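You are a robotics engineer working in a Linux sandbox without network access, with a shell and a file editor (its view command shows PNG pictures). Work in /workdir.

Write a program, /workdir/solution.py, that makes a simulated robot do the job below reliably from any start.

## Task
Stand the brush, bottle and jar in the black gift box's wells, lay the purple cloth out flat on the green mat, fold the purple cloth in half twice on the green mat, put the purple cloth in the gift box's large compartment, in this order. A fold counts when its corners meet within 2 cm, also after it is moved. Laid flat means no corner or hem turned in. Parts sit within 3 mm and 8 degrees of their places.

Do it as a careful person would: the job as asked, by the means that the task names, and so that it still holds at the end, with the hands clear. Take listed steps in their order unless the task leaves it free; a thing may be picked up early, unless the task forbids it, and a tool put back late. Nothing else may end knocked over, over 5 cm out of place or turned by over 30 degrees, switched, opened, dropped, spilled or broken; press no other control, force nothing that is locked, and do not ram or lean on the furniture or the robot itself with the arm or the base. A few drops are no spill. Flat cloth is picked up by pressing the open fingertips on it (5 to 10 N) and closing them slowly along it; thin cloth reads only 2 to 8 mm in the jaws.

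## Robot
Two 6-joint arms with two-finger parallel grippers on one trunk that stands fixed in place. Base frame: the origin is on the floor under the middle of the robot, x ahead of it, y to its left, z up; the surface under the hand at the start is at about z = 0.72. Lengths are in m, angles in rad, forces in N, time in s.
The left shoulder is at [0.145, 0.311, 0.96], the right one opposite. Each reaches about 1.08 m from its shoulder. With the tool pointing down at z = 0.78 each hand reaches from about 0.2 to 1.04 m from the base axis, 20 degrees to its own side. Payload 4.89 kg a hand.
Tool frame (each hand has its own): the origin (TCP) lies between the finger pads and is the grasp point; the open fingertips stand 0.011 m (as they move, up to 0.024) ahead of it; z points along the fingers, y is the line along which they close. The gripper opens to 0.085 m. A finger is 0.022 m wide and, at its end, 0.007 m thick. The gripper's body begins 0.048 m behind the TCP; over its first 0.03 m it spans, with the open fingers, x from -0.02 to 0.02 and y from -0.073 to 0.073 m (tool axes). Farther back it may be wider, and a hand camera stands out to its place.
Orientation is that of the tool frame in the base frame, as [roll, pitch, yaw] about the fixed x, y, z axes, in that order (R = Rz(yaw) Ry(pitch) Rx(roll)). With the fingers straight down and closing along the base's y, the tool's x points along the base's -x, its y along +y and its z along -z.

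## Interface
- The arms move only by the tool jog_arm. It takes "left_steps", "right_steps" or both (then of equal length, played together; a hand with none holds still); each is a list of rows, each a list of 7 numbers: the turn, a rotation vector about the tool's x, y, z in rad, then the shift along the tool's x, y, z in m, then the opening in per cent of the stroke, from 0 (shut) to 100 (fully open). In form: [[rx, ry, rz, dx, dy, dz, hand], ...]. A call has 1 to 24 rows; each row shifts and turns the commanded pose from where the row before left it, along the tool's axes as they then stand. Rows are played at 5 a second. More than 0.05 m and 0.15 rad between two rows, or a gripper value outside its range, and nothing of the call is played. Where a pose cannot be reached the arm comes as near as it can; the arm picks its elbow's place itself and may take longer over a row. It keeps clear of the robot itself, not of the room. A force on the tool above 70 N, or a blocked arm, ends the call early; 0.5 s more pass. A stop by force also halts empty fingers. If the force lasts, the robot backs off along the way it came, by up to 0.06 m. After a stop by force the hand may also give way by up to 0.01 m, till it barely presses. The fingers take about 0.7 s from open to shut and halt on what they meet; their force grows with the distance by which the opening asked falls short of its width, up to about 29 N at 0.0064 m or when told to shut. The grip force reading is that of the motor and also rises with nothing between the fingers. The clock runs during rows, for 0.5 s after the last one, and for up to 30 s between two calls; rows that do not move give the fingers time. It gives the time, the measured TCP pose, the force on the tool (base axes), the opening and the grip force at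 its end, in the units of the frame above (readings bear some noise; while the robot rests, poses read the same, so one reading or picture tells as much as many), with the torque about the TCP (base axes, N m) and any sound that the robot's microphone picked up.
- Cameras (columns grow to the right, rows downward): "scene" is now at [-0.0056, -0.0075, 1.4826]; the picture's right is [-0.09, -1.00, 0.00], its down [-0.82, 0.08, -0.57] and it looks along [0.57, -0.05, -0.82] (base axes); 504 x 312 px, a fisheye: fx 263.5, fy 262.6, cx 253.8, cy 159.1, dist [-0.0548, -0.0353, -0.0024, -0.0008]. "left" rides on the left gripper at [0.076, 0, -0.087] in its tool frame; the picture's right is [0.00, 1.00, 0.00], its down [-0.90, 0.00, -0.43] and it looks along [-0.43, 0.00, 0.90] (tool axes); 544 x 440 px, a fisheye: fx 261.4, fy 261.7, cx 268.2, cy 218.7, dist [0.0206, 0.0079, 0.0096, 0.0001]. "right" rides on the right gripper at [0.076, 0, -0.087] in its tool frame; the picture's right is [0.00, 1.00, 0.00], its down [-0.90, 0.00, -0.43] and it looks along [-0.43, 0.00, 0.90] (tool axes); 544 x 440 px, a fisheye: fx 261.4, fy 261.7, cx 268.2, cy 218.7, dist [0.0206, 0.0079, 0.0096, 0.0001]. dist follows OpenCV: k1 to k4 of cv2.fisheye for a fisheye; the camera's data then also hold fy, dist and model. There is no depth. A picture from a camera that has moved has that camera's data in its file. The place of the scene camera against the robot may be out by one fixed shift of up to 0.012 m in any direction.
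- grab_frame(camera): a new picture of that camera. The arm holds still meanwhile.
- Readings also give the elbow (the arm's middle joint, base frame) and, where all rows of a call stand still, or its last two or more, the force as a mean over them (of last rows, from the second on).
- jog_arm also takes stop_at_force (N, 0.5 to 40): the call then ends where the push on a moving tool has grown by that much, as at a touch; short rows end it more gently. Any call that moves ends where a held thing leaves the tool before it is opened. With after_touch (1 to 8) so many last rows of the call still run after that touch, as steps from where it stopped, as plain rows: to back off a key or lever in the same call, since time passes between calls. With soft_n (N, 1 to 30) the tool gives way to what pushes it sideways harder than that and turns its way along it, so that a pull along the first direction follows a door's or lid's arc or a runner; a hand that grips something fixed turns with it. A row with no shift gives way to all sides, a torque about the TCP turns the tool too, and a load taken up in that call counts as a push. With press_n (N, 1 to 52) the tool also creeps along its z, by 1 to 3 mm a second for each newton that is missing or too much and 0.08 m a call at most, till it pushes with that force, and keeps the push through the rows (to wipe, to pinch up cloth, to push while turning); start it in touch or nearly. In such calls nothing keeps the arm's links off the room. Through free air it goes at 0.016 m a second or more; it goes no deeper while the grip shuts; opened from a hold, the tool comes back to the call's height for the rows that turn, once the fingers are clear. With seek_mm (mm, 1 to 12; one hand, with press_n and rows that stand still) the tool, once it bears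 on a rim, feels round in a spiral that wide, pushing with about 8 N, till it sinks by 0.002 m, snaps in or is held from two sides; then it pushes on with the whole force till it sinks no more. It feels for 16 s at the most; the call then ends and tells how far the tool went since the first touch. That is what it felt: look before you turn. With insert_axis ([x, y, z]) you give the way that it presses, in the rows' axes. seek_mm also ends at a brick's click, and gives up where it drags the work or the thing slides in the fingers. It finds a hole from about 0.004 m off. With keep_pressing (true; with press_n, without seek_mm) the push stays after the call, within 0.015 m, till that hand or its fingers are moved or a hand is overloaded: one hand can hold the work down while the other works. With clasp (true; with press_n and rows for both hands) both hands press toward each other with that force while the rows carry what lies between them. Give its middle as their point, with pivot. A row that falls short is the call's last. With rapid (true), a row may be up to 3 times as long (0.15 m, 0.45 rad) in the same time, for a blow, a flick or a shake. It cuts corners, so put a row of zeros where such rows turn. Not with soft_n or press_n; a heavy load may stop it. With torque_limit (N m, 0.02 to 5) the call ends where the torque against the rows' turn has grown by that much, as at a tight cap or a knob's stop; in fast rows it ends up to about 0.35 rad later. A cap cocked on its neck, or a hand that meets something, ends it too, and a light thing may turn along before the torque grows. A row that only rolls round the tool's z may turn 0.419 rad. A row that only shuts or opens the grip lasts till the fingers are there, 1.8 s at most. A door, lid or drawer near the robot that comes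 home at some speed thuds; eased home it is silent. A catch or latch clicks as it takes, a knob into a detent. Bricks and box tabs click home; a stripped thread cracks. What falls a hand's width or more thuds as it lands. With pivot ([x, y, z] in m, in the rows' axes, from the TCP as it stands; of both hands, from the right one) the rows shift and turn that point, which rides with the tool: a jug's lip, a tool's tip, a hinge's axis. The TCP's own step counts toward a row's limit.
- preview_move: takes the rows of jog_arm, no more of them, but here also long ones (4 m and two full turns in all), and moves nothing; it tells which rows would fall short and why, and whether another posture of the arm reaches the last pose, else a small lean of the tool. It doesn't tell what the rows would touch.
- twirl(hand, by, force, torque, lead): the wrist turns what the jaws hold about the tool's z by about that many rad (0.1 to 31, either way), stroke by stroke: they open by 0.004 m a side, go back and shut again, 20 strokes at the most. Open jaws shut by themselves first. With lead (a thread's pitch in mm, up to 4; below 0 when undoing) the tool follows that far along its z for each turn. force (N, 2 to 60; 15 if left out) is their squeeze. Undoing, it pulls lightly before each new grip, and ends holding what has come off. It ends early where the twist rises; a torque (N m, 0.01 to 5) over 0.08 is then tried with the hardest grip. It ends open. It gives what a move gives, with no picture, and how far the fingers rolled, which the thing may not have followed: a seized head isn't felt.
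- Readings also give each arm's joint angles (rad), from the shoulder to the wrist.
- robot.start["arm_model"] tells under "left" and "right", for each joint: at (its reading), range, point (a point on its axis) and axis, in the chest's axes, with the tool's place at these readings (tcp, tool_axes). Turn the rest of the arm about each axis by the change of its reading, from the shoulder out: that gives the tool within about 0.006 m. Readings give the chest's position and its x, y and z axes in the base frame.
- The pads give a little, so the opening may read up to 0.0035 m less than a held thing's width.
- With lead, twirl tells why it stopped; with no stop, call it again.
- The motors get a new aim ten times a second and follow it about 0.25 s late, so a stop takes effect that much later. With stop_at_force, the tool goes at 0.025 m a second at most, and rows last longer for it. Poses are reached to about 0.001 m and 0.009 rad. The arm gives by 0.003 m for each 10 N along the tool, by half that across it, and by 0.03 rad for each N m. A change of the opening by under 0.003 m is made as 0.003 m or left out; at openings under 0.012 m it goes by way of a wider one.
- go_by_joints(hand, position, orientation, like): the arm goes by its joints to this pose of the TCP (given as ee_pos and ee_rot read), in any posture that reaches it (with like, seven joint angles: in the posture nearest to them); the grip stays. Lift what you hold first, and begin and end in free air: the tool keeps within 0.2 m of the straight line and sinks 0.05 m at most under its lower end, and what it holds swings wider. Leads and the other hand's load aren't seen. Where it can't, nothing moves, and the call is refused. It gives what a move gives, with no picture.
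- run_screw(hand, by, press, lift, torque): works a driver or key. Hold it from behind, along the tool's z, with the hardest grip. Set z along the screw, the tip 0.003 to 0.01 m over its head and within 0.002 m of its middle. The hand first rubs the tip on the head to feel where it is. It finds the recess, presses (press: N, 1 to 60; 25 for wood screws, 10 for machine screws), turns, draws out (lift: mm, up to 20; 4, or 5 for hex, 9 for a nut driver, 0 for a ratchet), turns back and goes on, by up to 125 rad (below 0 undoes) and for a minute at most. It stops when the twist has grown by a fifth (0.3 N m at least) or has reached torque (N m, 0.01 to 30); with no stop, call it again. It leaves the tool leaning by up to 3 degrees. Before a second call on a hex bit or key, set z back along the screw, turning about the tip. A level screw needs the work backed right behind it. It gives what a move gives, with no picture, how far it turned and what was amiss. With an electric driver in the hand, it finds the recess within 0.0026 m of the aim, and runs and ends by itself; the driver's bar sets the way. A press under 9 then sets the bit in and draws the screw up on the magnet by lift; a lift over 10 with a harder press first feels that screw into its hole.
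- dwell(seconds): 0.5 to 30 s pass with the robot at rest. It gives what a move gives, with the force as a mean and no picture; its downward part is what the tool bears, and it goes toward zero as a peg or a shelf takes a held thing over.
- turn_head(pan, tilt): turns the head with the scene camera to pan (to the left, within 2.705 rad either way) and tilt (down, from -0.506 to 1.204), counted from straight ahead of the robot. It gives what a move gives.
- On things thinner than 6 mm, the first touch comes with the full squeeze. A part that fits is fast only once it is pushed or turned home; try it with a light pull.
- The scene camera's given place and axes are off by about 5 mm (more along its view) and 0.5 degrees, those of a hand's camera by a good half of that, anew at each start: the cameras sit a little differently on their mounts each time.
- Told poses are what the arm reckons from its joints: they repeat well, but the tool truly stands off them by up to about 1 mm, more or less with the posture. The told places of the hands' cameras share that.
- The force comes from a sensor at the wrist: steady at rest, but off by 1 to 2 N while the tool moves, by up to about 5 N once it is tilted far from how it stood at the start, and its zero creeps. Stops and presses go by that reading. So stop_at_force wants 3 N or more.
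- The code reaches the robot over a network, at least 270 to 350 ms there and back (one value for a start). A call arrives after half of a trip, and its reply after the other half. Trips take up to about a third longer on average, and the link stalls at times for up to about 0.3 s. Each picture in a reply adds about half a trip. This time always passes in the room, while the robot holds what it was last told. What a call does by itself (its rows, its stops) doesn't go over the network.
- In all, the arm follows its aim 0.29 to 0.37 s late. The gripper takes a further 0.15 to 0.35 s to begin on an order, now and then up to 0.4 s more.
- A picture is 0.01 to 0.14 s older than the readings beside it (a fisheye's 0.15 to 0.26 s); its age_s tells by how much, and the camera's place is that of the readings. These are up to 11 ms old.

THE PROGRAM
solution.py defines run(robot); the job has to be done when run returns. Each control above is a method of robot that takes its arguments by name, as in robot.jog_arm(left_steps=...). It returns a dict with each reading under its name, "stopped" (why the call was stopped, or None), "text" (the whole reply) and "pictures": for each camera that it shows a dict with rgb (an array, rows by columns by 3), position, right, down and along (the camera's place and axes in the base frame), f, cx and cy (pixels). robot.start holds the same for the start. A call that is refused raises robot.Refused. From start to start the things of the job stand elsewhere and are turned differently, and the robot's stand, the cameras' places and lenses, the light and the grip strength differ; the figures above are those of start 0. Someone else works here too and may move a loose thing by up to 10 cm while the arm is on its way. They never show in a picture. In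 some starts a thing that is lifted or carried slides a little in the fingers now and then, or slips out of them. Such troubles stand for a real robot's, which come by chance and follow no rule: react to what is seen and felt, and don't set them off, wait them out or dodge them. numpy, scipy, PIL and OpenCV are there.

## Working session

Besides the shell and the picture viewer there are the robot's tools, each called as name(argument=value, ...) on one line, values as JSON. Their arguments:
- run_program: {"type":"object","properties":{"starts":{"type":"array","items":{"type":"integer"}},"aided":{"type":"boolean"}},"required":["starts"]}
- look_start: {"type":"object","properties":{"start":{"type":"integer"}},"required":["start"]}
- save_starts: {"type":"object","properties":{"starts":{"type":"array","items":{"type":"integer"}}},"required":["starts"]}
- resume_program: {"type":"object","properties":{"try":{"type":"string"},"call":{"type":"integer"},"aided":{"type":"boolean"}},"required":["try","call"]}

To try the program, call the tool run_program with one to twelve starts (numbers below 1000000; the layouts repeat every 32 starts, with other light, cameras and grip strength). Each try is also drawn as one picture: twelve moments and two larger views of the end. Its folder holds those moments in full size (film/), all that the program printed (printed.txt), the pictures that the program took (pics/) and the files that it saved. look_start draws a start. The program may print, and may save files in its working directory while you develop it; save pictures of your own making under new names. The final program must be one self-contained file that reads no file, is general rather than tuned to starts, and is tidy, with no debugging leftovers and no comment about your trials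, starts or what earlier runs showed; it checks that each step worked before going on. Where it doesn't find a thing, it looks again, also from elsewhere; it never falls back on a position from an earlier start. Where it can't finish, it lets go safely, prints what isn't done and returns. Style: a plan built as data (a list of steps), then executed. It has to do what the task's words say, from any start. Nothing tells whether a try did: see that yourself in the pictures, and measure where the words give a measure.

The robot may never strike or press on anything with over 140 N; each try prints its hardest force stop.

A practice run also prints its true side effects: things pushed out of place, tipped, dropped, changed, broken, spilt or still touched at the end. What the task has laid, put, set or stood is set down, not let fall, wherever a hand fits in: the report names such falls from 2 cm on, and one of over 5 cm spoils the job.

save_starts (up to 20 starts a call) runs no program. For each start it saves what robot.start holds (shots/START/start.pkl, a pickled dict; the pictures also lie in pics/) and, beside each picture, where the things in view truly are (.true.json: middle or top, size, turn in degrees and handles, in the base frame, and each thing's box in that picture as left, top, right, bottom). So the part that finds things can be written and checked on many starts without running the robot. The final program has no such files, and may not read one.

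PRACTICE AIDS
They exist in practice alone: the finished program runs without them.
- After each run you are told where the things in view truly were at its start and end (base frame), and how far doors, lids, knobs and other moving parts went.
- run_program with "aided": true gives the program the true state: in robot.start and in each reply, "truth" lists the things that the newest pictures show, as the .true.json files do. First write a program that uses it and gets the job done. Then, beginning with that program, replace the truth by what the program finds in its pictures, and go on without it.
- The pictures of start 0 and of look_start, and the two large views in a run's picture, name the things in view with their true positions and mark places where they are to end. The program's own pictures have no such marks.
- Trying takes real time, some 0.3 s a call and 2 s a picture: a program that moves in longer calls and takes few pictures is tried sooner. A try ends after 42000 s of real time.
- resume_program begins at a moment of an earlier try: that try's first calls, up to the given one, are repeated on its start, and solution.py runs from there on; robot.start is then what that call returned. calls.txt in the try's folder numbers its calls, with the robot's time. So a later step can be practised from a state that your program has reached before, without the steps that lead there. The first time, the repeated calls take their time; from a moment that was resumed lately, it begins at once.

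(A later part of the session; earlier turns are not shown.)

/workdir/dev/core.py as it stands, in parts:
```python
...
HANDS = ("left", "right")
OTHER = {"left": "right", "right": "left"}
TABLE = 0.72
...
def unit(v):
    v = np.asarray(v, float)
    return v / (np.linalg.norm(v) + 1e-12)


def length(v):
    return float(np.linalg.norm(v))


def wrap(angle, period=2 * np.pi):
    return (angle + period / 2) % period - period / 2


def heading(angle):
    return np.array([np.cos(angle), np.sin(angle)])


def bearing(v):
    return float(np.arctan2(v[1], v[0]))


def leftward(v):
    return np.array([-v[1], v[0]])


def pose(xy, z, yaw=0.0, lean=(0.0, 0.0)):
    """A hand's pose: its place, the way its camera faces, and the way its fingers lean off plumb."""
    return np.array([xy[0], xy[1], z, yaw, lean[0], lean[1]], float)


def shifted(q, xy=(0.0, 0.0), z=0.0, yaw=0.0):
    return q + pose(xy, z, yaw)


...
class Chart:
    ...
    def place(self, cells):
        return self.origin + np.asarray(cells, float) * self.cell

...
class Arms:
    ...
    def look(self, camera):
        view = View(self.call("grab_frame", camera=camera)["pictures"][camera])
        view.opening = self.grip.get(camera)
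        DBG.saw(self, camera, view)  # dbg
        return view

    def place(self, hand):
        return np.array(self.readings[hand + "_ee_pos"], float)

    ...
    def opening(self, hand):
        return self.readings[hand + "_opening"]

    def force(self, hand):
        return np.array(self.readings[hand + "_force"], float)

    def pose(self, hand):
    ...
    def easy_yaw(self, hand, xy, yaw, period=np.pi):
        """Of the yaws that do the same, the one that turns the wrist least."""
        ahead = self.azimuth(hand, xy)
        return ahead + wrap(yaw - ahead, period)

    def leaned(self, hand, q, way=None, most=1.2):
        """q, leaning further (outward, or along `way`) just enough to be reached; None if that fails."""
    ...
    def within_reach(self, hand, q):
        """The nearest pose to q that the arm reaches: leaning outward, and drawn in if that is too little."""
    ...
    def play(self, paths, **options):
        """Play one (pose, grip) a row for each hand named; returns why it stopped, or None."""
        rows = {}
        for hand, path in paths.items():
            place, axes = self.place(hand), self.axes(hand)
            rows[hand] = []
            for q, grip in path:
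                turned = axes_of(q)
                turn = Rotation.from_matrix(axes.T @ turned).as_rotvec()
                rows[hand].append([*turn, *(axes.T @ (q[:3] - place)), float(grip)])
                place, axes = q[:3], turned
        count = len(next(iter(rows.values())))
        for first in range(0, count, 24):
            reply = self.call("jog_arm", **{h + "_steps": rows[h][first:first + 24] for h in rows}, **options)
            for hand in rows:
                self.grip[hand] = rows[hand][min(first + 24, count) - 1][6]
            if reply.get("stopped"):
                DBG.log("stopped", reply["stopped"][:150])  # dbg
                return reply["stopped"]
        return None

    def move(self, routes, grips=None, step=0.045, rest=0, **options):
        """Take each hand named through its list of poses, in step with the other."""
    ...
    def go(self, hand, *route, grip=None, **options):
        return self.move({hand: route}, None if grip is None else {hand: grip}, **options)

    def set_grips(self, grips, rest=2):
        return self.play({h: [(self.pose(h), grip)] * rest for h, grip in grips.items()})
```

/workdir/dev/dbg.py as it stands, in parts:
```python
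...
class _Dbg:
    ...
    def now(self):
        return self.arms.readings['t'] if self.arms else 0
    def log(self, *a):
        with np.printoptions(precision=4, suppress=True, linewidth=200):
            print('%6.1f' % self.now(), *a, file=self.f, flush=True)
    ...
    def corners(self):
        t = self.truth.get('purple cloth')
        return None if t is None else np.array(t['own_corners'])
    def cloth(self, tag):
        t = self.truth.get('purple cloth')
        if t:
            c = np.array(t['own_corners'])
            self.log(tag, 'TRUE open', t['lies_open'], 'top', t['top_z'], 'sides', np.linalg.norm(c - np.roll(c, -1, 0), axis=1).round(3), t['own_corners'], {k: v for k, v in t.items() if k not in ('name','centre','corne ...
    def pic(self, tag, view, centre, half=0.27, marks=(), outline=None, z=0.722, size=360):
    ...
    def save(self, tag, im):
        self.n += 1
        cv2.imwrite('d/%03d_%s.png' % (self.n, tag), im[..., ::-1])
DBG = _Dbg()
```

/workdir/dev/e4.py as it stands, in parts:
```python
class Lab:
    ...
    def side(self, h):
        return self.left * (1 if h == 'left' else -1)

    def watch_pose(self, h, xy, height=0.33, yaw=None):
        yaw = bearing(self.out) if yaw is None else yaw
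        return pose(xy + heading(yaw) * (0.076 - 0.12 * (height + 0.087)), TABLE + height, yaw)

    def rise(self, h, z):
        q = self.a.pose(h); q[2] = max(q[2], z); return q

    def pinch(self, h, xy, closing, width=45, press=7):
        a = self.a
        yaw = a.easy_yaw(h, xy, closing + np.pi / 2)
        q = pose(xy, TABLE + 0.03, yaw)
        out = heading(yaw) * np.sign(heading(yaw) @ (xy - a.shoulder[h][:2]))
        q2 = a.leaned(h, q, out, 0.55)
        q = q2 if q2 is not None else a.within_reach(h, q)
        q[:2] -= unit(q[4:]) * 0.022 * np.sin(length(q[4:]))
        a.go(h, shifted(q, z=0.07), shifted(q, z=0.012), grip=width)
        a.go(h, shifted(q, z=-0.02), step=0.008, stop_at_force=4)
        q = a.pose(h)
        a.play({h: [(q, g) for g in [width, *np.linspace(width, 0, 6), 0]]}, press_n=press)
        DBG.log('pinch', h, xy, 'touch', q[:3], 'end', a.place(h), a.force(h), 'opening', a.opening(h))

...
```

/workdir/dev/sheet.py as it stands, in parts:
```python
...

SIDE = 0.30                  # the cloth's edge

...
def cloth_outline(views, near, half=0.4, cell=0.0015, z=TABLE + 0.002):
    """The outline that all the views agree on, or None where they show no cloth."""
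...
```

View /workdir/v/a.png

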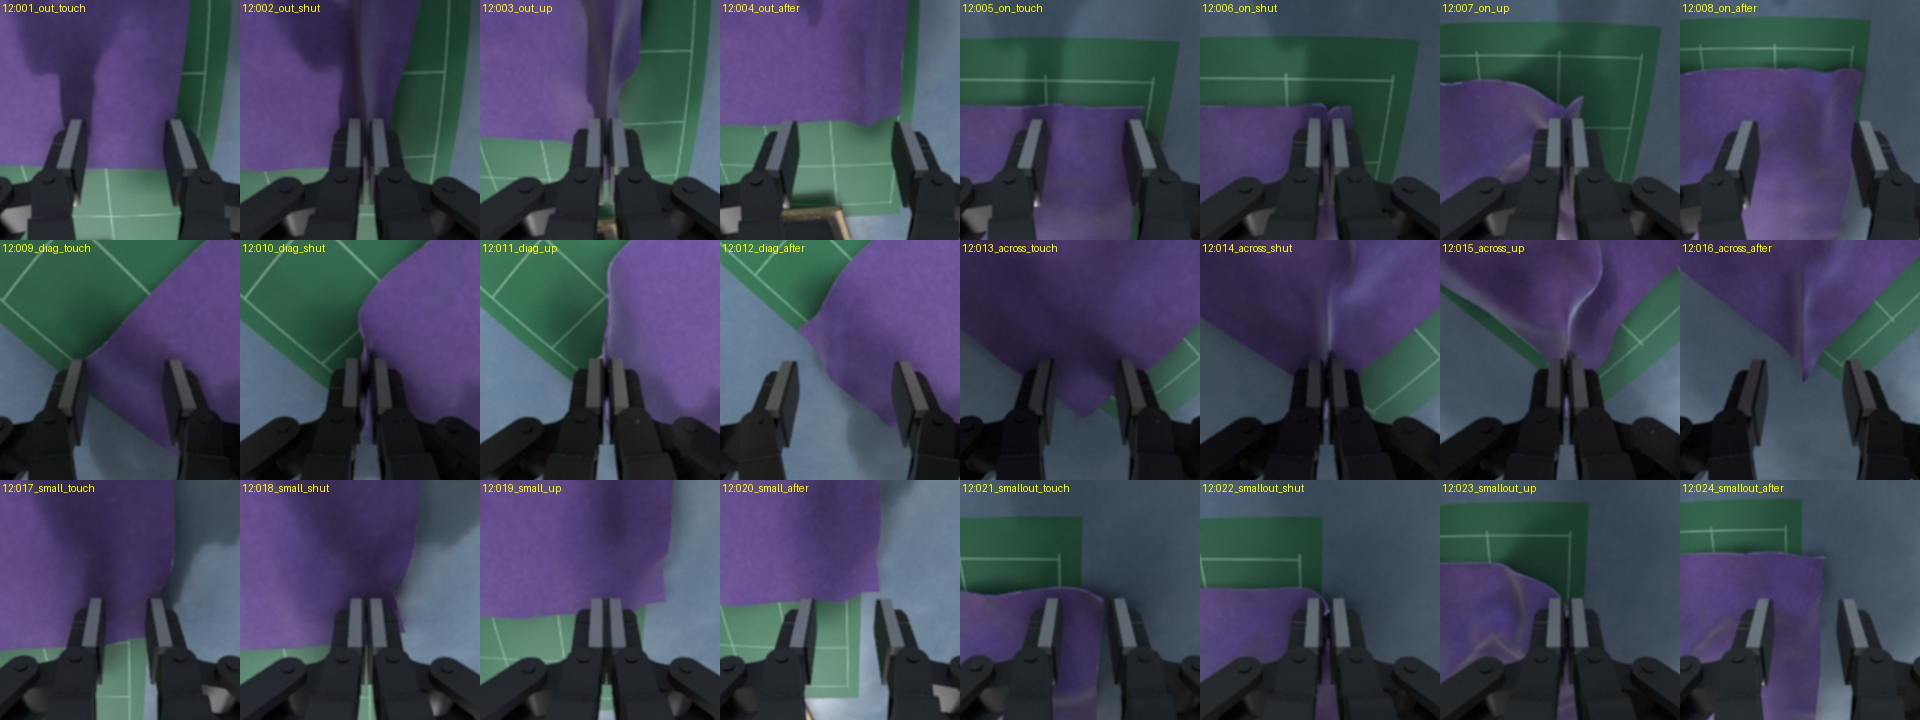

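```bash
cd /workdir
python3 - <<'E'
s=open('/workdir/dev/e4.py').read()
s=s[:s.index('    def pinch(')]
s+='''
    def holds(self, h):
        return self.a.opening(h) > 0.001 and self.a.readings[h + '_grasp_force'] > 3

    def pinch_pose(self, h, xy, closing):
        a = self.a
        yaw = a.easy_yaw(h, xy, closing + np.pi / 2)
        q = pose(xy, TABLE + 0.022, yaw)
        out = heading(yaw) * np.sign(heading(yaw) @ (xy - a.shoulder[h][:2]))
        q2 = a.leaned(h, q, out, 0.55)
        q = q2 if q2 is not None else a.within_reach(h, q)
        q[:2] -= unit(q[4:]) * 0.022 * np.sin(length(q[4:]))
        return q

    def pinch(self, spots, width=45, press=7):
        a = self.a
        qs = {h: self.pinch_pose(h, *spots[h]) for h in spots}
        a.move({h: [self.rise(h, TABLE + 0.09), shifted(q, z=0.07), shifted(q, z=0.012)] for h, q in qs.items()}, {h: width for h in qs})
        for h, q in qs.items():
            a.go(h, shifted(q, z=-0.012), step=0.008, stop_at_force=4)
            q = a.pose(h); t0 = DBG.now()
            a.play({h: [(shifted(q, z=0.0003 * i), g) for i, g in enumerate(np.linspace(width, 0, 7))] + [(shifted(q, z=0.0018), 0)]}, press_n=press)
            DBG.log('pinch', h, 'touch', q[:3], 'end', a.place(h)[2], a.force(h), 'opening', a.opening(h), 'took', round(DBG.now() - t0, 1))
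        a.move({h: [shifted(a.pose(h), z=0.015)] for h in qs}, step=0.008, rest=1)
        DBG.log('   holds', [(self.holds(h), a.opening(h)) for h in qs])
        return all(self.holds(h) for h in qs)

    def take_tip(self, h, t):
        for depth, width in ((0.026, 45), (0.034, 60)):
            if self.pinch({h: (t[0] + depth * t[2], bearing(t[2]))}, width):
                return True
        return False

    def shake(self, hands, way=(0, 0), z=-0.1, times=2):
        a = self.a
        a.play({h: [(shifted(a.pose(h), np.array(way) * k, z * k), 0) for k in [1, 0] * times + [0]] for h in hands}, rapid=True)

    def trail(self, h):
        a = self.a; s = self.side(h); o = OTHER[h]
        mid = self.mid - 0.05 * self.out
        start, end = mid - 0.2 * s, mid + 0.3 * s
        yaw = a.pose(h)[3]
        a.move({h: [self.rise(h, TABLE + 0.3), pose(mid, TABLE + 0.5, yaw)], o: [self.rise(o, TABLE + 0.3), pose(mid - 0.5 * s, TABLE + 0.38, bearing(self.out))]})
        self.shake([h], self.out * 0.1, 0.0)
        a.go(h, pose(start, TABLE + 0.41, yaw), pose(start + 0.14 * s, TABLE + 0.30, yaw), pose(end - 0.08 * s, TABLE + 0.06, yaw), pose(end, TABLE + 0.04, yaw))

    def pair(self, centre, z, span, yaws):
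        return {h: pose(centre + self.side(h) * span / 2, TABLE + z, yaws[h]) for h in HANDS}

    def both(self, *legs, **kw):
        return self.a.move({h: [l[h] for l in legs] for h in HANDS}, **kw)

    def lift(self, centre, z, force=3.5):
        a = self.a
        ql, qr = a.pose('left'), a.pose('right')
        span = length(ql[:2] - qr[:2]); turn = wrap(bearing(self.left) - bearing(ql[:2] - qr[:2]))
        yaws = {h: a.pose(h)[3] + turn for h in HANDS}
        self.both({h: shifted(a.pose(h), z=0.12) for h in HANDS}, self.pair(centre, z, span - 0.005, yaws))
        self.both(self.pair(centre, z, max(min(span + 0.15, 0.43), span + 0.01), yaws), step=0.006, stop_at_force=force)
        wide = length(a.place('left') - a.place('right'))
        DBG.log('span', round(span, 3), 'taut', round(wide, 3), 'openings', [a.opening(h) for h in HANDS])
        return wide, yaws

    def spread(self):
        wide, yaws = self.lift(self.mid, 0.40)
        span = wide - 0.012
        at = lambda along, z: self.pair(self.mid + self.out * along, z, span, yaws)
        self.both(at(0, 0.40))
        self.shake(HANDS, self.out * 0.09, 0.0)
        self.both(at(0.22, 0.32), at(0.11, 0.22), at(-0.11, 0.05), at(-0.16, 0.035))

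    def release(self, hands, width=55):
        a = self.a
        a.set_grips({h: width for h in hands})
        a.move({h: [shifted(a.pose(h), z=0.06)] for h in hands})

    def view_cloth(self, tag, c, h=None, height=0.33):
        a = self.a
        if h is None:
            h = min(HANDS, key=lambda h: length(c - a.shoulder[h][:2]))
            o = OTHER[h]
            a.move({o: [pose(c + 0.42 * self.side(o) - 0.1 * self.out, TABLE + 0.3, bearing(self.out))], h: [self.watch_pose(h, c, height)]}, {h: 100})
        else:
            a.go(h, self.watch_pose(h, c, height), grip=100)
        v = a.look(h); DBG.cloth(tag)
        o = cloth_outline([v], c)
        if o.cut_off:
            c = o.centre
            a.go(h, self.watch_pose(h, c, height + 0.05)); v = a.look(h)
            o = cloth_outline([v], c)
        DBG.log(tag, 'area', round(o.area / SIDE ** 2, 3), 'cut', o.cut_off, 'tips', [int(np.degrees(t[1])) for t in o.tips()])
        o.view = v
        return o

    def free_edges(self, o):
        tips = [t for t in o.tips() if abs(t[1] - np.pi / 2) < 0.38]
        found = []
        if o.area > 0.58 * SIDE ** 2:
            for s, t in zip(tips, tips[1:] + tips[:1]):
                d = t[0] - s[0]
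                if 0.88 * SIDE < length(d) < 1.08 * SIDE and abs(wrap(bearing(s[2]) - bearing(d) - np.pi / 4)) < 0.4 and abs(wrap(bearing(t[2]) - bearing(d) - 3 * np.pi / 4)) < 0.4:
                    found.append((s, t))
        return found

    def open_out(self, o):
        a = self.a
        h = min(HANDS, key=lambda h: length(o.centre - a.shoulder[h][:2]))
        t = max(o.tips(), key=lambda t: length(t[0] - o.centre) - 0.05 * abs(t[1] - 1.4))
        DBG.pic('heap', o.view, o.centre, marks=[t[0]], outline=o.points)
        if not self.take_tip(h, t):
            return
        self.trail(h)
        k = OTHER[h]
        grip = a.place(h)[:2]
        o = self.view_cloth('kite', grip - 0.28 * self.side(h), k, 0.28)
        tips = o.tips(bluntest=2.6)
        far = max(tips, key=lambda t: length(t[0] - grip)); R = length(far[0] - grip)
        sh = [t for t in tips if length(t[0] - far[0]) > 0.04 and length(t[0] - grip) > 0.72 * R]
        t = max(sh, key=lambda t: length(t[0] - grip)) if sh else far
        DBG.log('kite', [(round(length(t[0] - grip), 3), int(np.degrees(t[1]))) for t in tips])
        DBG.pic('kite', o.view, grip - 0.22 * self.side(h), marks=[t[0]], outline=o.points)
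        ok = self.take_tip(k, t)
        p, k = self.picker, self.holder
        for i in range(3):
            if not ok: break
            self.spread()
            line = a.place(p)[:2], a.place(k)[:2]
            self.release([p])
            c = (line[0] + line[1]) / 2 + 0.14 * self.out + self.side(p) * 0.06
            o = self.view_cloth('laid', c, p)
            t = max(o.tips(), key=lambda t: t[0] @ self.out)
            DBG.pic('laid%d' % i, o.view, c - self.side(p) * 0.06, marks=[t[0]], outline=o.points)
            if self.free_edges(o) or not self.holds(k) or i == 2 or (i == 1 and o.area < 0.5 * SIDE ** 2):
                break
            ok = self.take_tip(p, t)
        self.release([h for h in HANDS if a.grip[h] == 0])

    def lay_by(self, edge):
        a = self.a
        s, t = edge
        normal = -leftward(unit(t[0] - s[0]))
        sign = 1 if normal @ self.out > 0 else -1
        ends = dict(zip(('right', 'left') if sign > 0 else ('left', 'right'), (s, t)))
        if not self.pinch({h: (e[0] + 0.026 * e[2], bearing(e[2])) for h, e in ends.items()}):
            self.release(HANDS); return
        lead = self.out * sign
        end = self.goal + lead * (SIDE / 2 - 0.02)
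        wide, yaws = self.lift(end - lead * 0.33, 0.34, 3.0)
        span = wide - 0.006
        at = lambda back, z: self.pair(end - lead * back, z, span, yaws)
        self.both(at(0.36, 0.31), at(0.26, 0.23), at(0.06, 0.05), at(0.0, 0.028), step=0.03)
        self.release(HANDS)

    def square(self, o):
        r = cv2.minAreaRect((o.points * 1000).astype(np.float32))
        c = cv2.boxPoints(r) / 1000
        if cv2.contourArea(c, oriented=True) < 0: c = c[::-1]
        gaps = [np.linalg.norm(o.points - p, axis=1).min() for p in c]
        return c.astype(float), np.array(r[1]) / 1000, np.array(gaps)

    def rel(self, tag, idx):
        a = self.a; a.look('scene'); c = DBG.corners()
        for h, i in idx.items():
            DBG.log('  ', tag, h, 'corner-tcp (f,l,z)', np.array([(c[i, :2] - a.place(h)[:2]) @ self.out, (c[i, :2] - a.place(h)[:2]) @ self.side(h), c[i, 2] - a.place(h)[2]]).round(3))

    def fold1(self, o, how, lean):
        a = self.a
        c, _, _ = self.square(o)
        near = np.argsort(c @ self.out)[:2]; far = np.argsort(c @ self.out)[2:]
        src = dict(zip(('right', 'left'), c[near[np.argsort(c[near] @ self.left)]]))
        dst = dict(zip(('right', 'left'), c[far[np.argsort(c[far] @ self.left)]]))
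        f = unit(dst['left'] - src['left']); ins = {'left': -leftward(f), 'right': leftward(f)}
        tc = DBG.corners()
        idx = {h: int(np.argmin(np.linalg.norm(tc[:, :2] - src[h], axis=1))) for h in HANDS}
        jdx = {h: int(np.argmin(np.linalg.norm(tc[:, :2] - dst[h], axis=1))) for h in HANDS}
        d1, d2, width = {'diag': (0.0185, 0.0185, 45), 'edge': (0.022, 0.016, 45), 'small': (0.010, 0.015, 33), 'sdiag': (0.012, 0.012, 36)}[how]
        spots = {h: (src[h] + d1 * f + d2 * ins[h], bearing(f + ins[h]) if 'diag' in how else bearing(f)) for h in HANDS}
        if not self.pinch(spots, width):
            self.release(HANDS); return False
        self.rel('pinched', idx)
        q0 = {h: a.pose(h) for h in HANDS}
        def at(s, z, l):
            out = {}
            for h in HANDS:
                e = dst[h] - (d1 + 0.003) * f + d2 * ins[h]
                twist = 2 * wrap(bearing(f) - spots[h][1], np.pi) if how == 'sdiag' else 0
                out[h] = pose(q0[h][:2] + s * (e - q0[h][:2]) + f * 0.024 * np.sin(l), TABLE + z + 0.024 * np.cos(l), q0[h][3] + twist * min(1, s * 1.3), -f * l)
            return out
        self.both(at(0.15, 0.06, 0), at(0.35, 0.095, 0.3 * lean), at(0.55, 0.10, 0.6 * lean), at(0.8, 0.055, lean), at(1.0, 0.012 + 0.03 * np.sin(lean), lean), step=0.02)
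        self.rel('carried', idx)
        DBG.log('   base moved', (DBG.corners() - tc)[list(jdx.values())].round(3).tolist())
        DBG.save('carried', a.look('left').rgb[60:400, 100:440])
        self.release(HANDS, 45)
        o = self.view_cloth('fold1', np.mean(list(dst.values()), 0) - 0.07 * f, height=0.22)
        c = DBG.corners()
        DBG.log('FOLD1', how, lean, [np.array([(c[idx[h]] - c[jdx[h]])[:2] @ f, (c[idx[h]] - c[jdx[h]])[:2] @ ins[h], (c[idx[h]] - c[jdx[h]])[2]]).round(3) for h in HANDS])
        DBG.pic('fold1' + how, o.view, o.centre, half=0.18)
        return o

    def fold2(self, o, depth, width):
        a = self.a
        c, _, _ = self.square(o)
        order = np.argsort(c @ self.left)
        h = min(HANDS, key=lambda h: length(o.centre - a.shoulder[h][:2]))
        src, dst = c[order[:2]].mean(0), c[order[2:]].mean(0)
        f = unit(dst - src)
        if not self.pinch({h: (src + depth * f, bearing(f))}, width):
            self.release([h]); return False
        q0 = a.pose(h); e = dst - depth * f
        at = lambda s, z: pose(q0[:2] + s * (e - q0[:2]), TABLE + z + 0.024, q0[3])
        a.go(h, at(0.15, 0.06), at(0.35, 0.095), at(0.55, 0.1), at(0.8, 0.055), at(1.0, 0.014), step=0.02)
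        DBG.save('carried2', a.look(h).rgb[60:400, 100:440]); DBG.cloth('carried2')
        self.release([h], 45)
        o = self.view_cloth('fold2', dst - 0.07 * f, h, height=0.2)
        c = DBG.corners()
        DBG.log('FOLD2', depth, width, (c - c.mean(0)).round(3).tolist())
        DBG.pic('fold2', o.view, o.centre, half=0.14)

def run(robot):
    L = Lab(robot); a = L.a
    n = int(os.getcwd().split('start')[-1])
    L.goal = L.mat + 0.055 * L.tobox * (1 if L.mat[0] > 0.7 else -0.3) + L.out * (-0.05 if L.mat[0] > 0.7 else 0.05)
    c = np.array(DBG.truth['purple cloth']['centre'][:2])
    a.move({h: [L.rise(h, TABLE + 0.3)] for h in HANDS})
    o = L.view_cloth('start', c, L.picker, 0.28)
    passes = 0
    while DBG.now() < 235:
        edges = L.free_edges(o)
        _, size, gaps = L.square(o)
        DBG.log('size', size, 'gaps', gaps, 'edges', len(edges))
        if passes and gaps.max() < 0.02 and size.min() > 0.255:
            break
        if edges:
            e = max(edges, key=lambda e: abs(unit(e[1][0] - e[0][0]) @ L.left))
            DBG.pic('edge', o.view, o.centre, marks=[e[0][0], e[1][0]], outline=o.points)
            L.lay_by(e); passes += 1; c = L.goal
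        else:
            L.open_out(o); c = L.mid - 0.03 * L.out
        o = L.view_cloth('free', c)
    DBG.pic('flat', o.view, o.centre, outline=o.points)
    if o.area > 0.85 * SIDE ** 2:
        o = L.fold1(o, *[('diag', 0), ('edge', 0), ('small', 0), ('sdiag', 0), ('edge', 0.7), ('small', 0.7)][ORDER.index(n) % 6])
        if o:
            L.fold2(o, *[(0.022, 45), (0.012, 36)][ORDER.index(n) % 2])
    DBG.log('real', time.time() - DBG.t0)
ORDER = [4, 7, 9, 12, 13, 14, 18, 21, 8, 10, 16, 31]
'''
open('/workdir/dev/e6.py','w').write(s)
E
sed -i 's/^SIDE = 0.30 /SIDE = 0.29 /' dev/sheet.py
sed -i 's/DBG.log("stopped", reply\["stopped"\]\[:150\])  # dbg/"as much as was asked" in reply["stopped"] or DBG.log("stopped", reply["stopped"][:110])  # dbg/' dev/core.py
cat dev/core.py dev/dbg.py dev/sheet.py dev/e6.py > solution.py; python3 -m py_compile solution.py
```

```text
(no output)
```

run_program(starts=[4,7,9,12,13,14,18,21,8,10,16,31], aided=true)

```text
start 4: the program ran to its end; ended at 354 s after 133 calls; force stops 0; side effects: none; picture: runs/009_start4/film.png
truly, at the start (base frame, m): black gift box middle [0.513, -0.368, 0.743], turned -93.0 degrees; velvet brush middle [0.376, -0.25, 0.743], turned -173.0 degrees; cleaner bottle middle [0.329, -0.432, 0.766], turned 108.0 degrees; stylus gel jar middle [0.341, -0.353, 0.74], turned 72.0 degrees; purple cloth middle [0.636, 0.308, 0.742], its own corners [[0.543, 0.268, 0.721], [0.634, 0.323, 0.721], [0.65, 0.391, 0.722], [0.638, 0.231, 0.721]], 21% lying open; green mat top [0.44, 0.01, 0.72], turned -90.0 degrees; gift box's large compartment top [0.515, -0.323, 0.732], turned -93.0 degrees; care set board middle [0.458, -0.366, 0.724], turned -93.0 degrees; orange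 t-shirt middle [0.741, -0.602, 0.752], its own corners (two of the hem, then the upper outer ends) [[0.745, -0.681, 0.721], [0.737, -0.609, 0.721], [0.839, -0.553, 0.721], [0.664, -0.657, 0.721]], the middle of its top edge [0.763, -0.518, 0.725], 20% lying open
truly, at the end (base frame, m): black gift box middle [0.513, -0.368, 0.743], turned -93.0 degrees; velvet brush middle [0.376, -0.25, 0.743], turned -173.0 degrees; cleaner bottle middle [0.329, -0.432, 0.766], turned 108.0 degrees; stylus gel jar middle [0.341, -0.353, 0.74], turned 72.0 degrees; purple cloth middle [0.452, 0.055, 0.727], its own corners [[0.607, 0.167, 0.721], [0.504, -0.05, 0.721], [0.451, 0.018, 0.764], [0.398, 0.149, 0.722]], 51% lying open; green mat top [0.44, 0.01, 0.72], turned -90.0 degrees; gift box's large compartment top [0.515, -0.323, 0.732], turned -93.0 degrees; care set board middle [0.458, -0.366, 0.724], turned -93.0 degrees
truly, parts that move: white carton left bottom flap turns from 90 (shut) to 0 (open) degrees: 0 at the start, 0 to 0 on the way, 0 at the end; white carton back bottom flap turns from 90 (shut) to 0 (open) degrees: 0 at the start, 0 to 0 on the way, 0 at the end

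start 7: the program ran to its end; ended at 352 s after 135 calls; force stops 0; side effects: none; picture: runs/009_start7/film.png
truly, at the start (base frame, m): black gift box middle [0.511, -0.369, 0.743], turned -85.0 degrees; velvet brush middle [0.334, -0.25, 0.743], turned 12.0 degrees; cleaner bottle middle [0.374, -0.367, 0.766], turned 177.0 degrees; stylus gel jar middle [0.368, -0.494, 0.74], turned -48.0 degrees; purple cloth middle [0.644, 0.309, 0.744], its own corners [[0.517, 0.267, 0.731], [0.661, 0.279, 0.721], [0.695, 0.431, 0.723], [0.653, 0.242, 0.721]], 18% lying open; green mat top [0.44, 0.01, 0.72], turned -90.0 degrees; gift box's large compartment top [0.506, -0.324, 0.732], turned -85.0 degrees; care set board middle [0.456, -0.374, 0.724], turned -85.0 degrees; orange t-shirt middle [0.741, -0.602, 0.752], its own corners (two of the hem, then the upper outer ends) [[0.745, -0.681, 0.721], [0.737, -0.609, 0.721], [0.839, -0.553, 0.721], [0.664, -0.657, 0.721]], the middle of its top edge [0.763, -0.518, 0.725], 20% lying open
truly, at the end (base frame, m): black gift box middle [0.511, -0.369, 0.743], turned -85.0 degrees; velvet brush middle [0.334, -0.25, 0.743], turned 12.0 degrees; cleaner bottle middle [0.374, -0.367, 0.766], turned 177.0 degrees; stylus gel jar middle [0.368, -0.494, 0.74], turned -48.0 degrees; purple cloth middle [0.394, 0.002, 0.73], its own corners [[0.361, 0.201, 0.721], [0.409, 0.01, 0.722], [0.419, -0.083, 0.739], [0.45, -0.007, 0.732]], 37% lying open; green mat top [0.44, 0.01, 0.72], turned -90.0 degrees; gift box's large compartment top [0.506, -0.324, 0.732], turned -85.0 degrees; care set board middle [0.456, -0.374, 0.724], turned -85.0 degrees
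truly, parts that move: white carton left bottom flap turns from 90 (shut) to 0 (open) degrees: 0 at the start, 0 to 0 on the way, 0 at the end; white carton back bottom flap turns from 90 (shut) to 0 (open) degrees: 0 at the start, 0 to 0 on the way, 0 at the end

start 9: the program ran to its end; ended at 180 s after 67 calls; force stops 0; side effects: none; picture: runs/009_start9/film.png
truly, at the start (base frame, m): black gift box middle [0.562, -0.319, 0.743], turned 156.0 degrees; velvet brush middle [0.337, -0.239, 0.743], turned -16.0 degrees; cleaner bottle middle [0.335, -0.392, 0.766], turned -95.0 degrees; stylus gel jar middle [0.329, -0.471, 0.74], turned -95.0 degrees; purple cloth middle [0.7, 0.307, 0.743], its own corners [[0.605, 0.272, 0.721], [0.705, 0.296, 0.721], [0.753, 0.392, 0.725], [0.719, 0.233, 0.721]], 18% lying open; green mat top [0.44, 0.01, 0.72], turned -90.0 degrees; gift box's large compartment top [0.604, -0.337, 0.732], turned 156.0 degrees; orange t-shirt middle [0.741, -0.602, 0.752], its own corners (two of the hem, then the upper outer ends) [[0.745, -0.681, 0.721], [0.737, -0.609, 0.721], [0.839, -0.553, 0.721], [0.664, -0.657, 0.721]], the middle of its top edge [0.763, -0.518, 0.725], 20% lying open; care set board middle [0.456, -0.357, 0.724], turned -95.0 degrees
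truly, at the end (base frame, m): black gift box middle [0.574, -0.322, 0.743], turned 161.0 degrees; velvet brush middle [0.337, -0.239, 0.743], turned -16.0 degrees; cleaner bottle middle [0.335, -0.392, 0.766], turned -95.0 degrees; stylus gel jar middle [0.329, -0.471, 0.74], turned -95.0 degrees; purple cloth middle [0.59, 0.097, 0.725], its own corners [[0.655, 0.155, 0.722], [0.654, 0.151, 0.721], [0.649, 0.177, 0.73], [0.652, 0.172, 0.721]], 27% lying open; green mat top [0.44, 0.01, 0.72], turned -90.0 degrees; gift box's large compartment top [0.616, -0.337, 0.732], turned 161.0 degrees; care set board middle [0.456, -0.357, 0.724], turned -95.0 degrees; orange t-shirt middle [0.741, -0.602, 0.752], its own corners (two of the hem, then the upper outer ends) [[0.745, -0.681, 0.721], [0.737, -0.609, 0.721], [0.839, -0.553, 0.721], [0.664, -0.657, 0.721]], the middle of its top edge [0.763, -0.518, 0.725], 20% lying open
truly, parts that move: white carton left bottom flap turns from 90 (shut) to 0 (open) degrees: 0 at the start, 0 to 0 on the way, 0 at the end; white carton front bottom flap turns from 90 (shut) to 0 (open) degrees: 0 at the start, 0 to 0 on the way, 0 at the end; white carton back bottom flap turns from 90 (shut) to 0 (open) degrees: 0 at the start, 0 to 0 on the way, 0 at the end

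start 12: the program ran to its end; ended at 287 s after 110 calls; force stops 0; side effects: none; picture: runs/009_start12/film.png
truly, at the start (base frame, m): black gift box middle [0.503, -0.361, 0.743], turned -81.0 degrees; velvet brush middle [0.355, -0.332, 0.743], turned -159.0 degrees; cleaner bottle middle [0.339, -0.432, 0.766], turned -81.0 degrees; stylus gel jar middle [0.383, -0.473, 0.74], turned -109.0 degrees; purple cloth middle [0.71, 0.35, 0.739], its own corners [[0.59, 0.335, 0.721], [0.709, 0.337, 0.721], [0.804, 0.45, 0.726], [0.687, 0.289, 0.721]], 26% lying open; green mat top [0.44, 0.01, 0.72], turned -90.0 degrees; gift box's large compartment top [0.496, -0.317, 0.732], turned -81.0 degrees; care set board middle [0.448, -0.369, 0.724], turned -81.0 degrees; orange t-shirt middle [0.741, -0.602, 0.752], its own corners (two of the hem, then the upper outer ends) [[0.745, -0.681, 0.721], [0.737, -0.609, 0.721], [0.839, -0.553, 0.721], [0.664, -0.657, 0.721]], the middle of its top edge [0.763, -0.518, 0.725], 20% lying open
truly, at the end (base frame, m): black gift box middle [0.503, -0.361, 0.743], turned -81.0 degrees; velvet brush middle [0.355, -0.332, 0.743], turned -159.0 degrees; cleaner bottle middle [0.339, -0.432, 0.766], turned -81.0 degrees; stylus gel jar middle [0.383, -0.473, 0.74], turned -109.0 degrees; purple cloth middle [0.45, 0.032, 0.727], its own corners [[0.434, -0.026, 0.758], [0.528, -0.039, 0.721], [0.61, 0.13, 0.721], [0.386, 0.178, 0.724]], 57% lying open; green mat top [0.44, 0.01, 0.72], turned -90.0 degrees; gift box's large compartment top [0.496, -0.317, 0.732], turned -81.0 degrees; care set board middle [0.448, -0.369, 0.724], turned -81.0 degrees
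truly, parts that move: white carton left bottom flap turns from 90 (shut) to 0 (open) degrees: 0 at the start, 0 to 0 on the way, 0 at the end; white carton back bottom flap turns from 90 (shut) to 0 (open) degrees: 0 at the start, 0 to 0 on the way, 0 at the end

start 13: the program ran to its end; ended at 268 s after 100 calls; force stops 0; side effects: none; picture: runs/009_start13/film.png
truly, at the start (base frame, m): black gift box middle [0.537, -0.314, 0.743], turned 160.0 degrees; velvet brush middle [0.337, -0.295, 0.743], turned -2.0 degrees; cleaner bottle middle [0.332, -0.415, 0.766], turned -92.0 degrees; stylus gel jar middle [0.367, -0.489, 0.74], turned -63.0 degrees; purple cloth middle [0.73, 0.31, 0.741], its own corners [[0.623, 0.308, 0.726], [0.736, 0.311, 0.721], [0.825, 0.399, 0.724], [0.692, 0.253, 0.721]], 19% lying open; green mat top [0.44, 0.01, 0.72], turned -90.0 degrees; gift box's large compartment top [0.579, -0.329, 0.732], turned 160.0 degrees; care set board middle [0.452, -0.374, 0.724], turned -92.0 degrees; orange t-shirt middle [0.741, -0.602, 0.752], its own corners (two of the hem, then the upper outer ends) [[0.745, -0.681, 0.721], [0.737, -0.609, 0.721], [0.839, -0.553, 0.721], [0.664, -0.657, 0.721]], the middle of its top edge [0.763, -0.518, 0.725], 20% lying open
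truly, at the end (base frame, m): black gift box middle [0.528, -0.397, 0.743], turned 164.0 degrees; velvet brush middle [0.337, -0.295, 0.743], turned -2.0 degrees; cleaner bottle middle [0.332, -0.415, 0.766], turned -92.0 degrees; stylus gel jar middle [0.367, -0.489, 0.74], turned -63.0 degrees; purple cloth middle [0.488, 0.035, 0.722], its own corners [[0.361, 0.189, 0.721], [0.629, 0.173, 0.722], [0.621, -0.119, 0.728], [0.388, -0.046, 0.73]], 95% lying open; green mat top [0.44, 0.01, 0.72], turned -90.0 degrees; gift box's large compartment top [0.571, -0.409, 0.732], turned 164.0 degrees; care set board middle [0.452, -0.374, 0.724], turned -92.0 degrees; white carton left bottom flap middle [0.298, -0.02, 0.428], turned to 0.0 degrees (shut 90.0, open 0.0); white carton back bottom flap middle [0.294, -0.205, 0.431], turned to 0.0 degrees (shut 90.0, open 0.0)
truly, parts that move: white carton left bottom flap turns from 90 (shut) to 0 (open) degrees: 0 at the start, 0 to 0 on the way, 0 at the end; white carton back bottom flap turns from 90 (shut) to 0 (open) degrees: 0 at the start, 0 to 0 on the way, 0 at the end

start 14: the program ran to its end; ended at 269 s after 107 calls; force stops 0; side effects: none; picture: runs/009_start14/film.png
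truly, at the start (base frame, m): black gift box middle [0.574, -0.353, 0.743], turned -175.0 degrees; velvet brush middle [0.323, -0.197, 0.741], turned -50.0 degrees; cleaner bottle middle [0.349, -0.296, 0.766], turned 68.0 degrees; stylus gel jar middle [0.374, -0.445, 0.74], turned 74.0 degrees; purple cloth middle [0.662, 0.319, 0.74], its own corners [[0.547, 0.291, 0.721], [0.669, 0.296, 0.721], [0.74, 0.419, 0.721], [0.655, 0.259, 0.723]], 20% lying open; green mat top [0.44, 0.01, 0.72], turned -90.0 degrees; gift box's large compartment top [0.618, -0.349, 0.732], turned -175.0 degrees; care set board middle [0.446, -0.363, 0.724], turned -87.0 degrees; orange t-shirt middle [0.741, -0.602, 0.752], its own corners (two of the hem, then the upper outer ends) [[0.745, -0.681, 0.721], [0.737, -0.609, 0.721], [0.839, -0.553, 0.721], [0.664, -0.657, 0.721]], the middle of its top edge [0.763, -0.518, 0.725], 20% lying open
truly, at the end (base frame, m): black gift box middle [0.574, -0.353, 0.743], turned -175.0 degrees; velvet brush middle [0.323, -0.197, 0.741], turned -50.0 degrees; cleaner bottle middle [0.349, -0.296, 0.766], turned 68.0 degrees; stylus gel jar middle [0.374, -0.445, 0.74], turned 74.0 degrees; purple cloth middle [0.399, 0.043, 0.729], its own corners [[0.447, -0.091, 0.739], [0.419, 0.069, 0.721], [0.382, 0.235, 0.721], [0.481, 0.063, 0.721]], 36% lying open; green mat top [0.44, 0.01, 0.72], turned -90.0 degrees; gift box's large compartment top [0.618, -0.349, 0.732], turned -175.0 degrees; care set board middle [0.446, -0.363, 0.724], turned -87.0 degrees
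truly, parts that move: white carton left bottom flap turns from 90 (shut) to 0 (open) degrees: 0 at the start, 0 to 0 on the way, 0 at the end; white carton back bottom flap turns from 90 (shut) to 0 (open) degrees: 0 at the start, 0 to 0 on the way, 0 at the end

start 18: the program ran to its end; ended at 242 s after 91 calls; force stops 0; side effects: none; picture: runs/009_start18/film.png
truly, at the start (base frame, m): black gift box middle [0.522, -0.355, 0.743], turned -106.0 degrees; velvet brush middle [0.369, -0.203, 0.741], turned -16.0 degrees; cleaner bottle middle [0.311, -0.378, 0.766], turned -75.0 degrees; stylus gel jar middle [0.377, -0.499, 0.74], turned -5.0 degrees; purple cloth middle [0.688, 0.319, 0.741], its own corners [[0.58, 0.342, 0.722], [0.698, 0.324, 0.721], [0.783, 0.397, 0.721], [0.638, 0.29, 0.729]], 20% lying open; green mat top [0.44, 0.01, 0.72], turned -90.0 degrees; gift box's large compartment top [0.535, -0.312, 0.732], turned -106.0 degrees; care set board middle [0.436, -0.403, 0.724], turned -106.0 degrees; orange t-shirt middle [0.74, -0.602, 0.752], its own corners (two of the hem, then the upper outer ends) [[0.745, -0.681, 0.721], [0.737, -0.609, 0.721], [0.839, -0.553, 0.721], [0.664, -0.657, 0.721]], the middle of its top edge [0.763, -0.519, 0.725], 20% lying open
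truly, at the end (base frame, m): black gift box middle [0.522, -0.355, 0.743], turned -106.0 degrees; velvet brush middle [0.369, -0.203, 0.741], turned -16.0 degrees; cleaner bottle middle [0.311, -0.378, 0.766], turned -75.0 degrees; stylus gel jar middle [0.377, -0.499, 0.74], turned -5.0 degrees; purple cloth middle [0.455, -0.007, 0.723], its own corners [[0.617, 0.084, 0.73], [0.403, 0.144, 0.726], [0.43, -0.111, 0.722], [0.522, -0.177, 0.721]], 75% lying open; green mat top [0.44, 0.01, 0.72], turned -90.0 degrees; gift box's large compartment top [0.535, -0.312, 0.732], turned -106.0 degrees; care set board middle [0.436, -0.403, 0.724], turned -106.0 degrees
truly, parts that move: white carton left bottom flap turns from 90 (shut) to 0 (open) degrees: 0 at the start, 0 to 0 on the way, 0 at the end; white carton front bottom flap turns from 90 (shut) to 0 (open) degrees: 0 at the start, 0 to 0 on the way, 0 at the end; white carton back bottom flap turns from 90 (shut) to 0 (open) degrees: 0 at the start, 0 to 0 on the way, 0 at the end

start 21: the program ran to its end; ended at 287 s after 112 calls; force stops 0; side effects: none; picture: runs/009_start21/film.png
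truly, at the start (base frame, m): black gift box middle [0.48, -0.365, 0.743], turned -84.0 degrees; velvet brush middle [0.29, -0.248, 0.743], turned -155.0 degrees; cleaner bottle middle [0.34, -0.412, 0.766], turned 31.0 degrees; stylus gel jar middle [0.326, -0.35, 0.74], turned -129.0 degrees; purple cloth middle [0.67, 0.315, 0.74], its own corners [[0.574, 0.264, 0.721], [0.659, 0.326, 0.721], [0.751, 0.434, 0.725], [0.684, 0.228, 0.721]], 23% lying open; green mat top [0.44, 0.01, 0.72], turned -90.0 degrees; gift box's large compartment top [0.476, -0.321, 0.732], turned -84.0 degrees; care set board middle [0.426, -0.371, 0.724], turned -84.0 degrees; orange t-shirt middle [0.74, -0.602, 0.752], its own corners (two of the hem, then the upper outer ends) [[0.745, -0.681, 0.721], [0.737, -0.609, 0.721], [0.839, -0.553, 0.721], [0.664, -0.657, 0.721]], the middle of its top edge [0.763, -0.519, 0.725], 20% lying open
truly, at the end (base frame, m): black gift box middle [0.48, -0.365, 0.743], turned -84.0 degrees; velvet brush middle [0.29, -0.248, 0.743], turned -155.0 degrees; cleaner bottle middle [0.34, -0.412, 0.766], turned 31.0 degrees; stylus gel jar middle [0.326, -0.35, 0.74], turned -129.0 degrees; purple cloth middle [0.495, 0.064, 0.723], its own corners [[0.62, 0.222, 0.721], [0.402, 0.192, 0.723], [0.432, -0.082, 0.734], [0.636, -0.067, 0.723]], 82% lying open; green mat top [0.44, 0.01, 0.72], turned -90.0 degrees; gift box's large compartment top [0.476, -0.321, 0.732], turned -84.0 degrees; care set board middle [0.426, -0.371, 0.724], turned -84.0 degrees
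truly, parts that move: white carton left bottom flap turns from 90 (shut) to 0 (open) degrees: 0 at the start, 0 to 0 on the way, 0 at the end; white carton back bottom flap turns from 90 (shut) to 0 (open) degrees: 0 at the start, 0 to 0 on the way, 0 at the end

start 8: the program ran to its end; ended at 324 s after 127 calls; force stops 0; side effects: none; picture: runs/009_start8/film.png
truly, at the start (base frame, m): black gift box middle [0.733, 0.214, 0.743], turned 86.0 degrees; velvet brush middle [0.896, 0.095, 0.743], turned -147.0 degrees; cleaner bottle middle [0.894, 0.18, 0.766], turned -3.0 degrees; stylus gel jar middle [0.899, 0.253, 0.74], turned -101.0 degrees; purple cloth middle [0.455, -0.531, 0.737], its own corners [[0.56, -0.538, 0.766], [0.45, -0.533, 0.721], [0.385, -0.631, 0.721], [0.499, -0.439, 0.721]], 24% lying open; green mat top [0.76, -0.21, 0.72], turned 90.0 degrees; gift box's large compartment top [0.73, 0.169, 0.732], turned 86.0 degrees; paperback book middle [0.528, 0.68, 0.93], turned 90.0 degrees; paperback book middle [0.533, 0.682, 0.906], turned 94.0 degrees; paperback book middle [0.528, 0.677, 0.879], turned 91.0 degrees; paperback book middle [0.528, 0.678, 0.852], turned 91.0 degrees; orange t-shirt middle [0.459, 0.402, 0.752], its own corners (two of the hem, then the upper outer ends) [[0.455, 0.481, 0.721], [0.463, 0.409, 0.721], [0.361, 0.353, 0.721], [0.536, 0.457, 0.721]], the middle of its top edge [0.437, 0.318, 0.725], 20% lying open
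truly, at the end (base frame, m): black gift box middle [0.733, 0.214, 0.743], turned 86.0 degrees; velvet brush middle [0.896, 0.095, 0.743], turned -147.0 degrees; cleaner bottle middle [0.894, 0.18, 0.766], turned -3.0 degrees; stylus gel jar middle [0.899, 0.253, 0.74], turned -101.0 degrees; purple cloth middle [0.804, -0.069, 0.726], its own corners [[0.883, 0.012, 0.721], [0.828, -0.064, 0.74], [0.87, -0.021, 0.721], [0.88, -0.022, 0.721]], 27% lying open; green mat top [0.76, -0.21, 0.72], turned 90.0 degrees; gift box's large compartment top [0.73, 0.169, 0.732], turned 86.0 degrees; care set board middle [0.788, 0.21, 0.724], turned 86.0 degrees; orange t-shirt middle [0.459, 0.402, 0.752], its own corners (two of the hem, then the upper outer ends) [[0.455, 0.481, 0.721], [0.463, 0.409, 0.721], [0.361, 0.353, 0.721], [0.536, 0.457, 0.721]], the middle of its top edge [0.437, 0.318, 0.725], 20% lying open

start 10: the program ran to its end; ended at 298 s after 112 calls; force stops 0; side effects: none; picture: runs/009_start10/film.png
truly, at the start (base frame, m): black gift box middle [0.69, 0.172, 0.743], turned -87.0 degrees; velvet brush middle [0.903, 0.105, 0.743], turned -180.0 degrees; cleaner bottle middle [0.899, -0.031, 0.736], turned -2.0 degrees; stylus gel jar middle [0.859, 0.244, 0.74], turned 88.0 degrees; purple cloth middle [0.564, -0.538, 0.742], its own corners [[0.654, -0.496, 0.721], [0.551, -0.524, 0.721], [0.49, -0.629, 0.721], [0.544, -0.448, 0.725]], 19% lying open; green mat top [0.76, -0.21, 0.72], turned 90.0 degrees; gift box's large compartment top [0.688, 0.217, 0.732], turned -87.0 degrees; care set board middle [0.785, 0.18, 0.724], turned 90.0 degrees; orange t-shirt middle [0.459, 0.402, 0.752], its own corners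 (two of the hem, then the upper outer ends) [[0.455, 0.481, 0.721], [0.463, 0.409, 0.721], [0.361, 0.353, 0.721], [0.536, 0.457, 0.721]], the middle of its top edge [0.437, 0.318, 0.725], 20% lying open
truly, at the end (base frame, m): black gift box middle [0.69, 0.173, 0.743], turned -87.0 degrees; velvet brush middle [0.903, 0.105, 0.743], turned -180.0 degrees; cleaner bottle middle [0.899, -0.031, 0.736], turned -2.0 degrees; stylus gel jar middle [0.859, 0.244, 0.74], turned 88.0 degrees; purple cloth middle [0.429, -0.263, 0.728], its own corners [[0.476, -0.137, 0.723], [0.412, -0.297, 0.726], [0.544, -0.283, 0.745], [0.409, -0.379, 0.731]], 38% lying open; green mat top [0.76, -0.21, 0.72], turned 90.0 degrees; gift box's large compartment top [0.688, 0.218, 0.732], turned -87.0 degrees; orange t-shirt middle [0.459, 0.402, 0.752], its own corners (two of the hem, then the upper outer ends) [[0.455, 0.481, 0.721], [0.463, 0.409, 0.721], [0.361, 0.353, 0.721], [0.536, 0.457, 0.721]], the middle of its top edge [0.437, 0.318, 0.725], 20% lying open

start 16: the program ran to its end; ended at 347 s after 116 calls; force stops 0; side effects: none; picture: runs/009_start16/film.png
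truly, at the start (base frame, m): black gift box middle [0.723, -0.01, 0.743], turned 82.0 degrees; velvet brush middle [0.87, -0.178, 0.743], turned -118.0 degrees; cleaner bottle middle [0.918, 0.026, 0.766], turned 174.0 degrees; stylus gel jar middle [0.91, 0.099, 0.74], turned 37.0 degrees; purple cloth middle [0.451, -0.755, 0.737], its own corners [[0.579, -0.744, 0.722], [0.472, -0.747, 0.721], [0.356, -0.854, 0.721], [0.448, -0.664, 0.721]], 30% lying open; green mat top [0.76, -0.41, 0.72], turned 90.0 degrees; gift box's large compartment top [0.717, -0.054, 0.732], turned 82.0 degrees; paperback book middle [0.528, 0.48, 0.93], turned 90.0 degrees; paperback book middle [0.533, 0.482, 0.906], turned 94.0 degrees; paperback book middle [0.528, 0.477, 0.879], turned 91.0 degrees; paperback book middle [0.528, 0.478, 0.852], turned 91.0 degrees; orange t-shirt middle [0.459, 0.202, 0.752], its own corners (two of the hem, then the upper outer ends) [[0.455, 0.281, 0.721], [0.463, 0.209, 0.721], [0.361, 0.153, 0.721], [0.536, 0.257, 0.721]], the middle of its top edge [0.437, 0.118, 0.725], 20% lying open
truly, at the end (base frame, m): black gift box middle [0.723, -0.01, 0.743], turned 82.0 degrees; velvet brush middle [0.87, -0.178, 0.743], turned -118.0 degrees; cleaner bottle middle [0.918, 0.026, 0.766], turned 174.0 degrees; stylus gel jar middle [0.91, 0.099, 0.74], turned 37.0 degrees; purple cloth middle [0.461, -0.437, 0.723], its own corners [[0.606, -0.568, 0.724], [0.56, -0.28, 0.725], [0.448, -0.306, 0.723], [0.398, -0.575, 0.733]], 71% lying open; green mat top [0.76, -0.41, 0.72], turned 90.0 degrees; gift box's large compartment top [0.717, -0.054, 0.732], turned 82.0 degrees; orange t-shirt middle [0.459, 0.202, 0.752], its own corners (two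 of the hem, then the upper outer ends) [[0.455, 0.281, 0.721], [0.463, 0.209, 0.721], [0.361, 0.153, 0.721], [0.536, 0.257, 0.721]], the middle of its top edge [0.437, 0.118, 0.725], 20% lying open

start 31: the program ran to its end; ended at 340 s after 121 calls; force stops 0; side effects: none; picture: runs/009_start31/film.png
truly, at the start (base frame, m): black gift box middle [0.901, -0.123, 0.743], turned -118.0 degrees; velvet brush middle [0.649, -0.219, 0.742], turned 34.0 degrees; cleaner bottle middle [0.752, -0.344, 0.766], turned -13.0 degrees; stylus gel jar middle [0.849, -0.429, 0.74], turned -45.0 degrees; purple cloth middle [0.527, 0.383, 0.739], its own corners [[0.468, 0.293, 0.721], [0.519, 0.368, 0.721], [0.529, 0.518, 0.721], [0.539, 0.314, 0.745]], 19% lying open; green mat top [0.587, 0.035, 0.72], turned -45.0 degrees; gift box's large compartment top [0.922, -0.083, 0.732], turned -118.0 degrees
truly, at the end (base frame, m): black gift box middle [0.901, -0.123, 0.743], turned -118.0 degrees; velvet brush middle [0.649, -0.219, 0.742], turned 34.0 degrees; cleaner bottle middle [0.752, -0.344, 0.766], turned -13.0 degrees; stylus gel jar middle [0.849, -0.429, 0.74], turned -45.0 degrees; purple cloth middle [0.561, 0.083, 0.726], its own corners [[0.61, -0.011, 0.738], [0.668, 0.136, 0.721], [0.549, 0.272, 0.721], [0.459, 0.136, 0.729]], 58% lying open; green mat top [0.587, 0.035, 0.72], turned -45.0 degrees; gift box's large compartment top [0.922, -0.083, 0.732], turned -118.0 degrees; care set board middle [0.845, -0.258, 0.724], turned -45.0 degrees
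truly, parts that move: white carton left bottom flap turns from 90 (shut) to 0 (open) degrees: 0 at the start, 0 to 0 on the way, 0 at the end; white carton back bottom flap turns from 90 (shut) to 0 (open) degrees: 0 at the start, 0 to 0 on the way, 0 at the end
```

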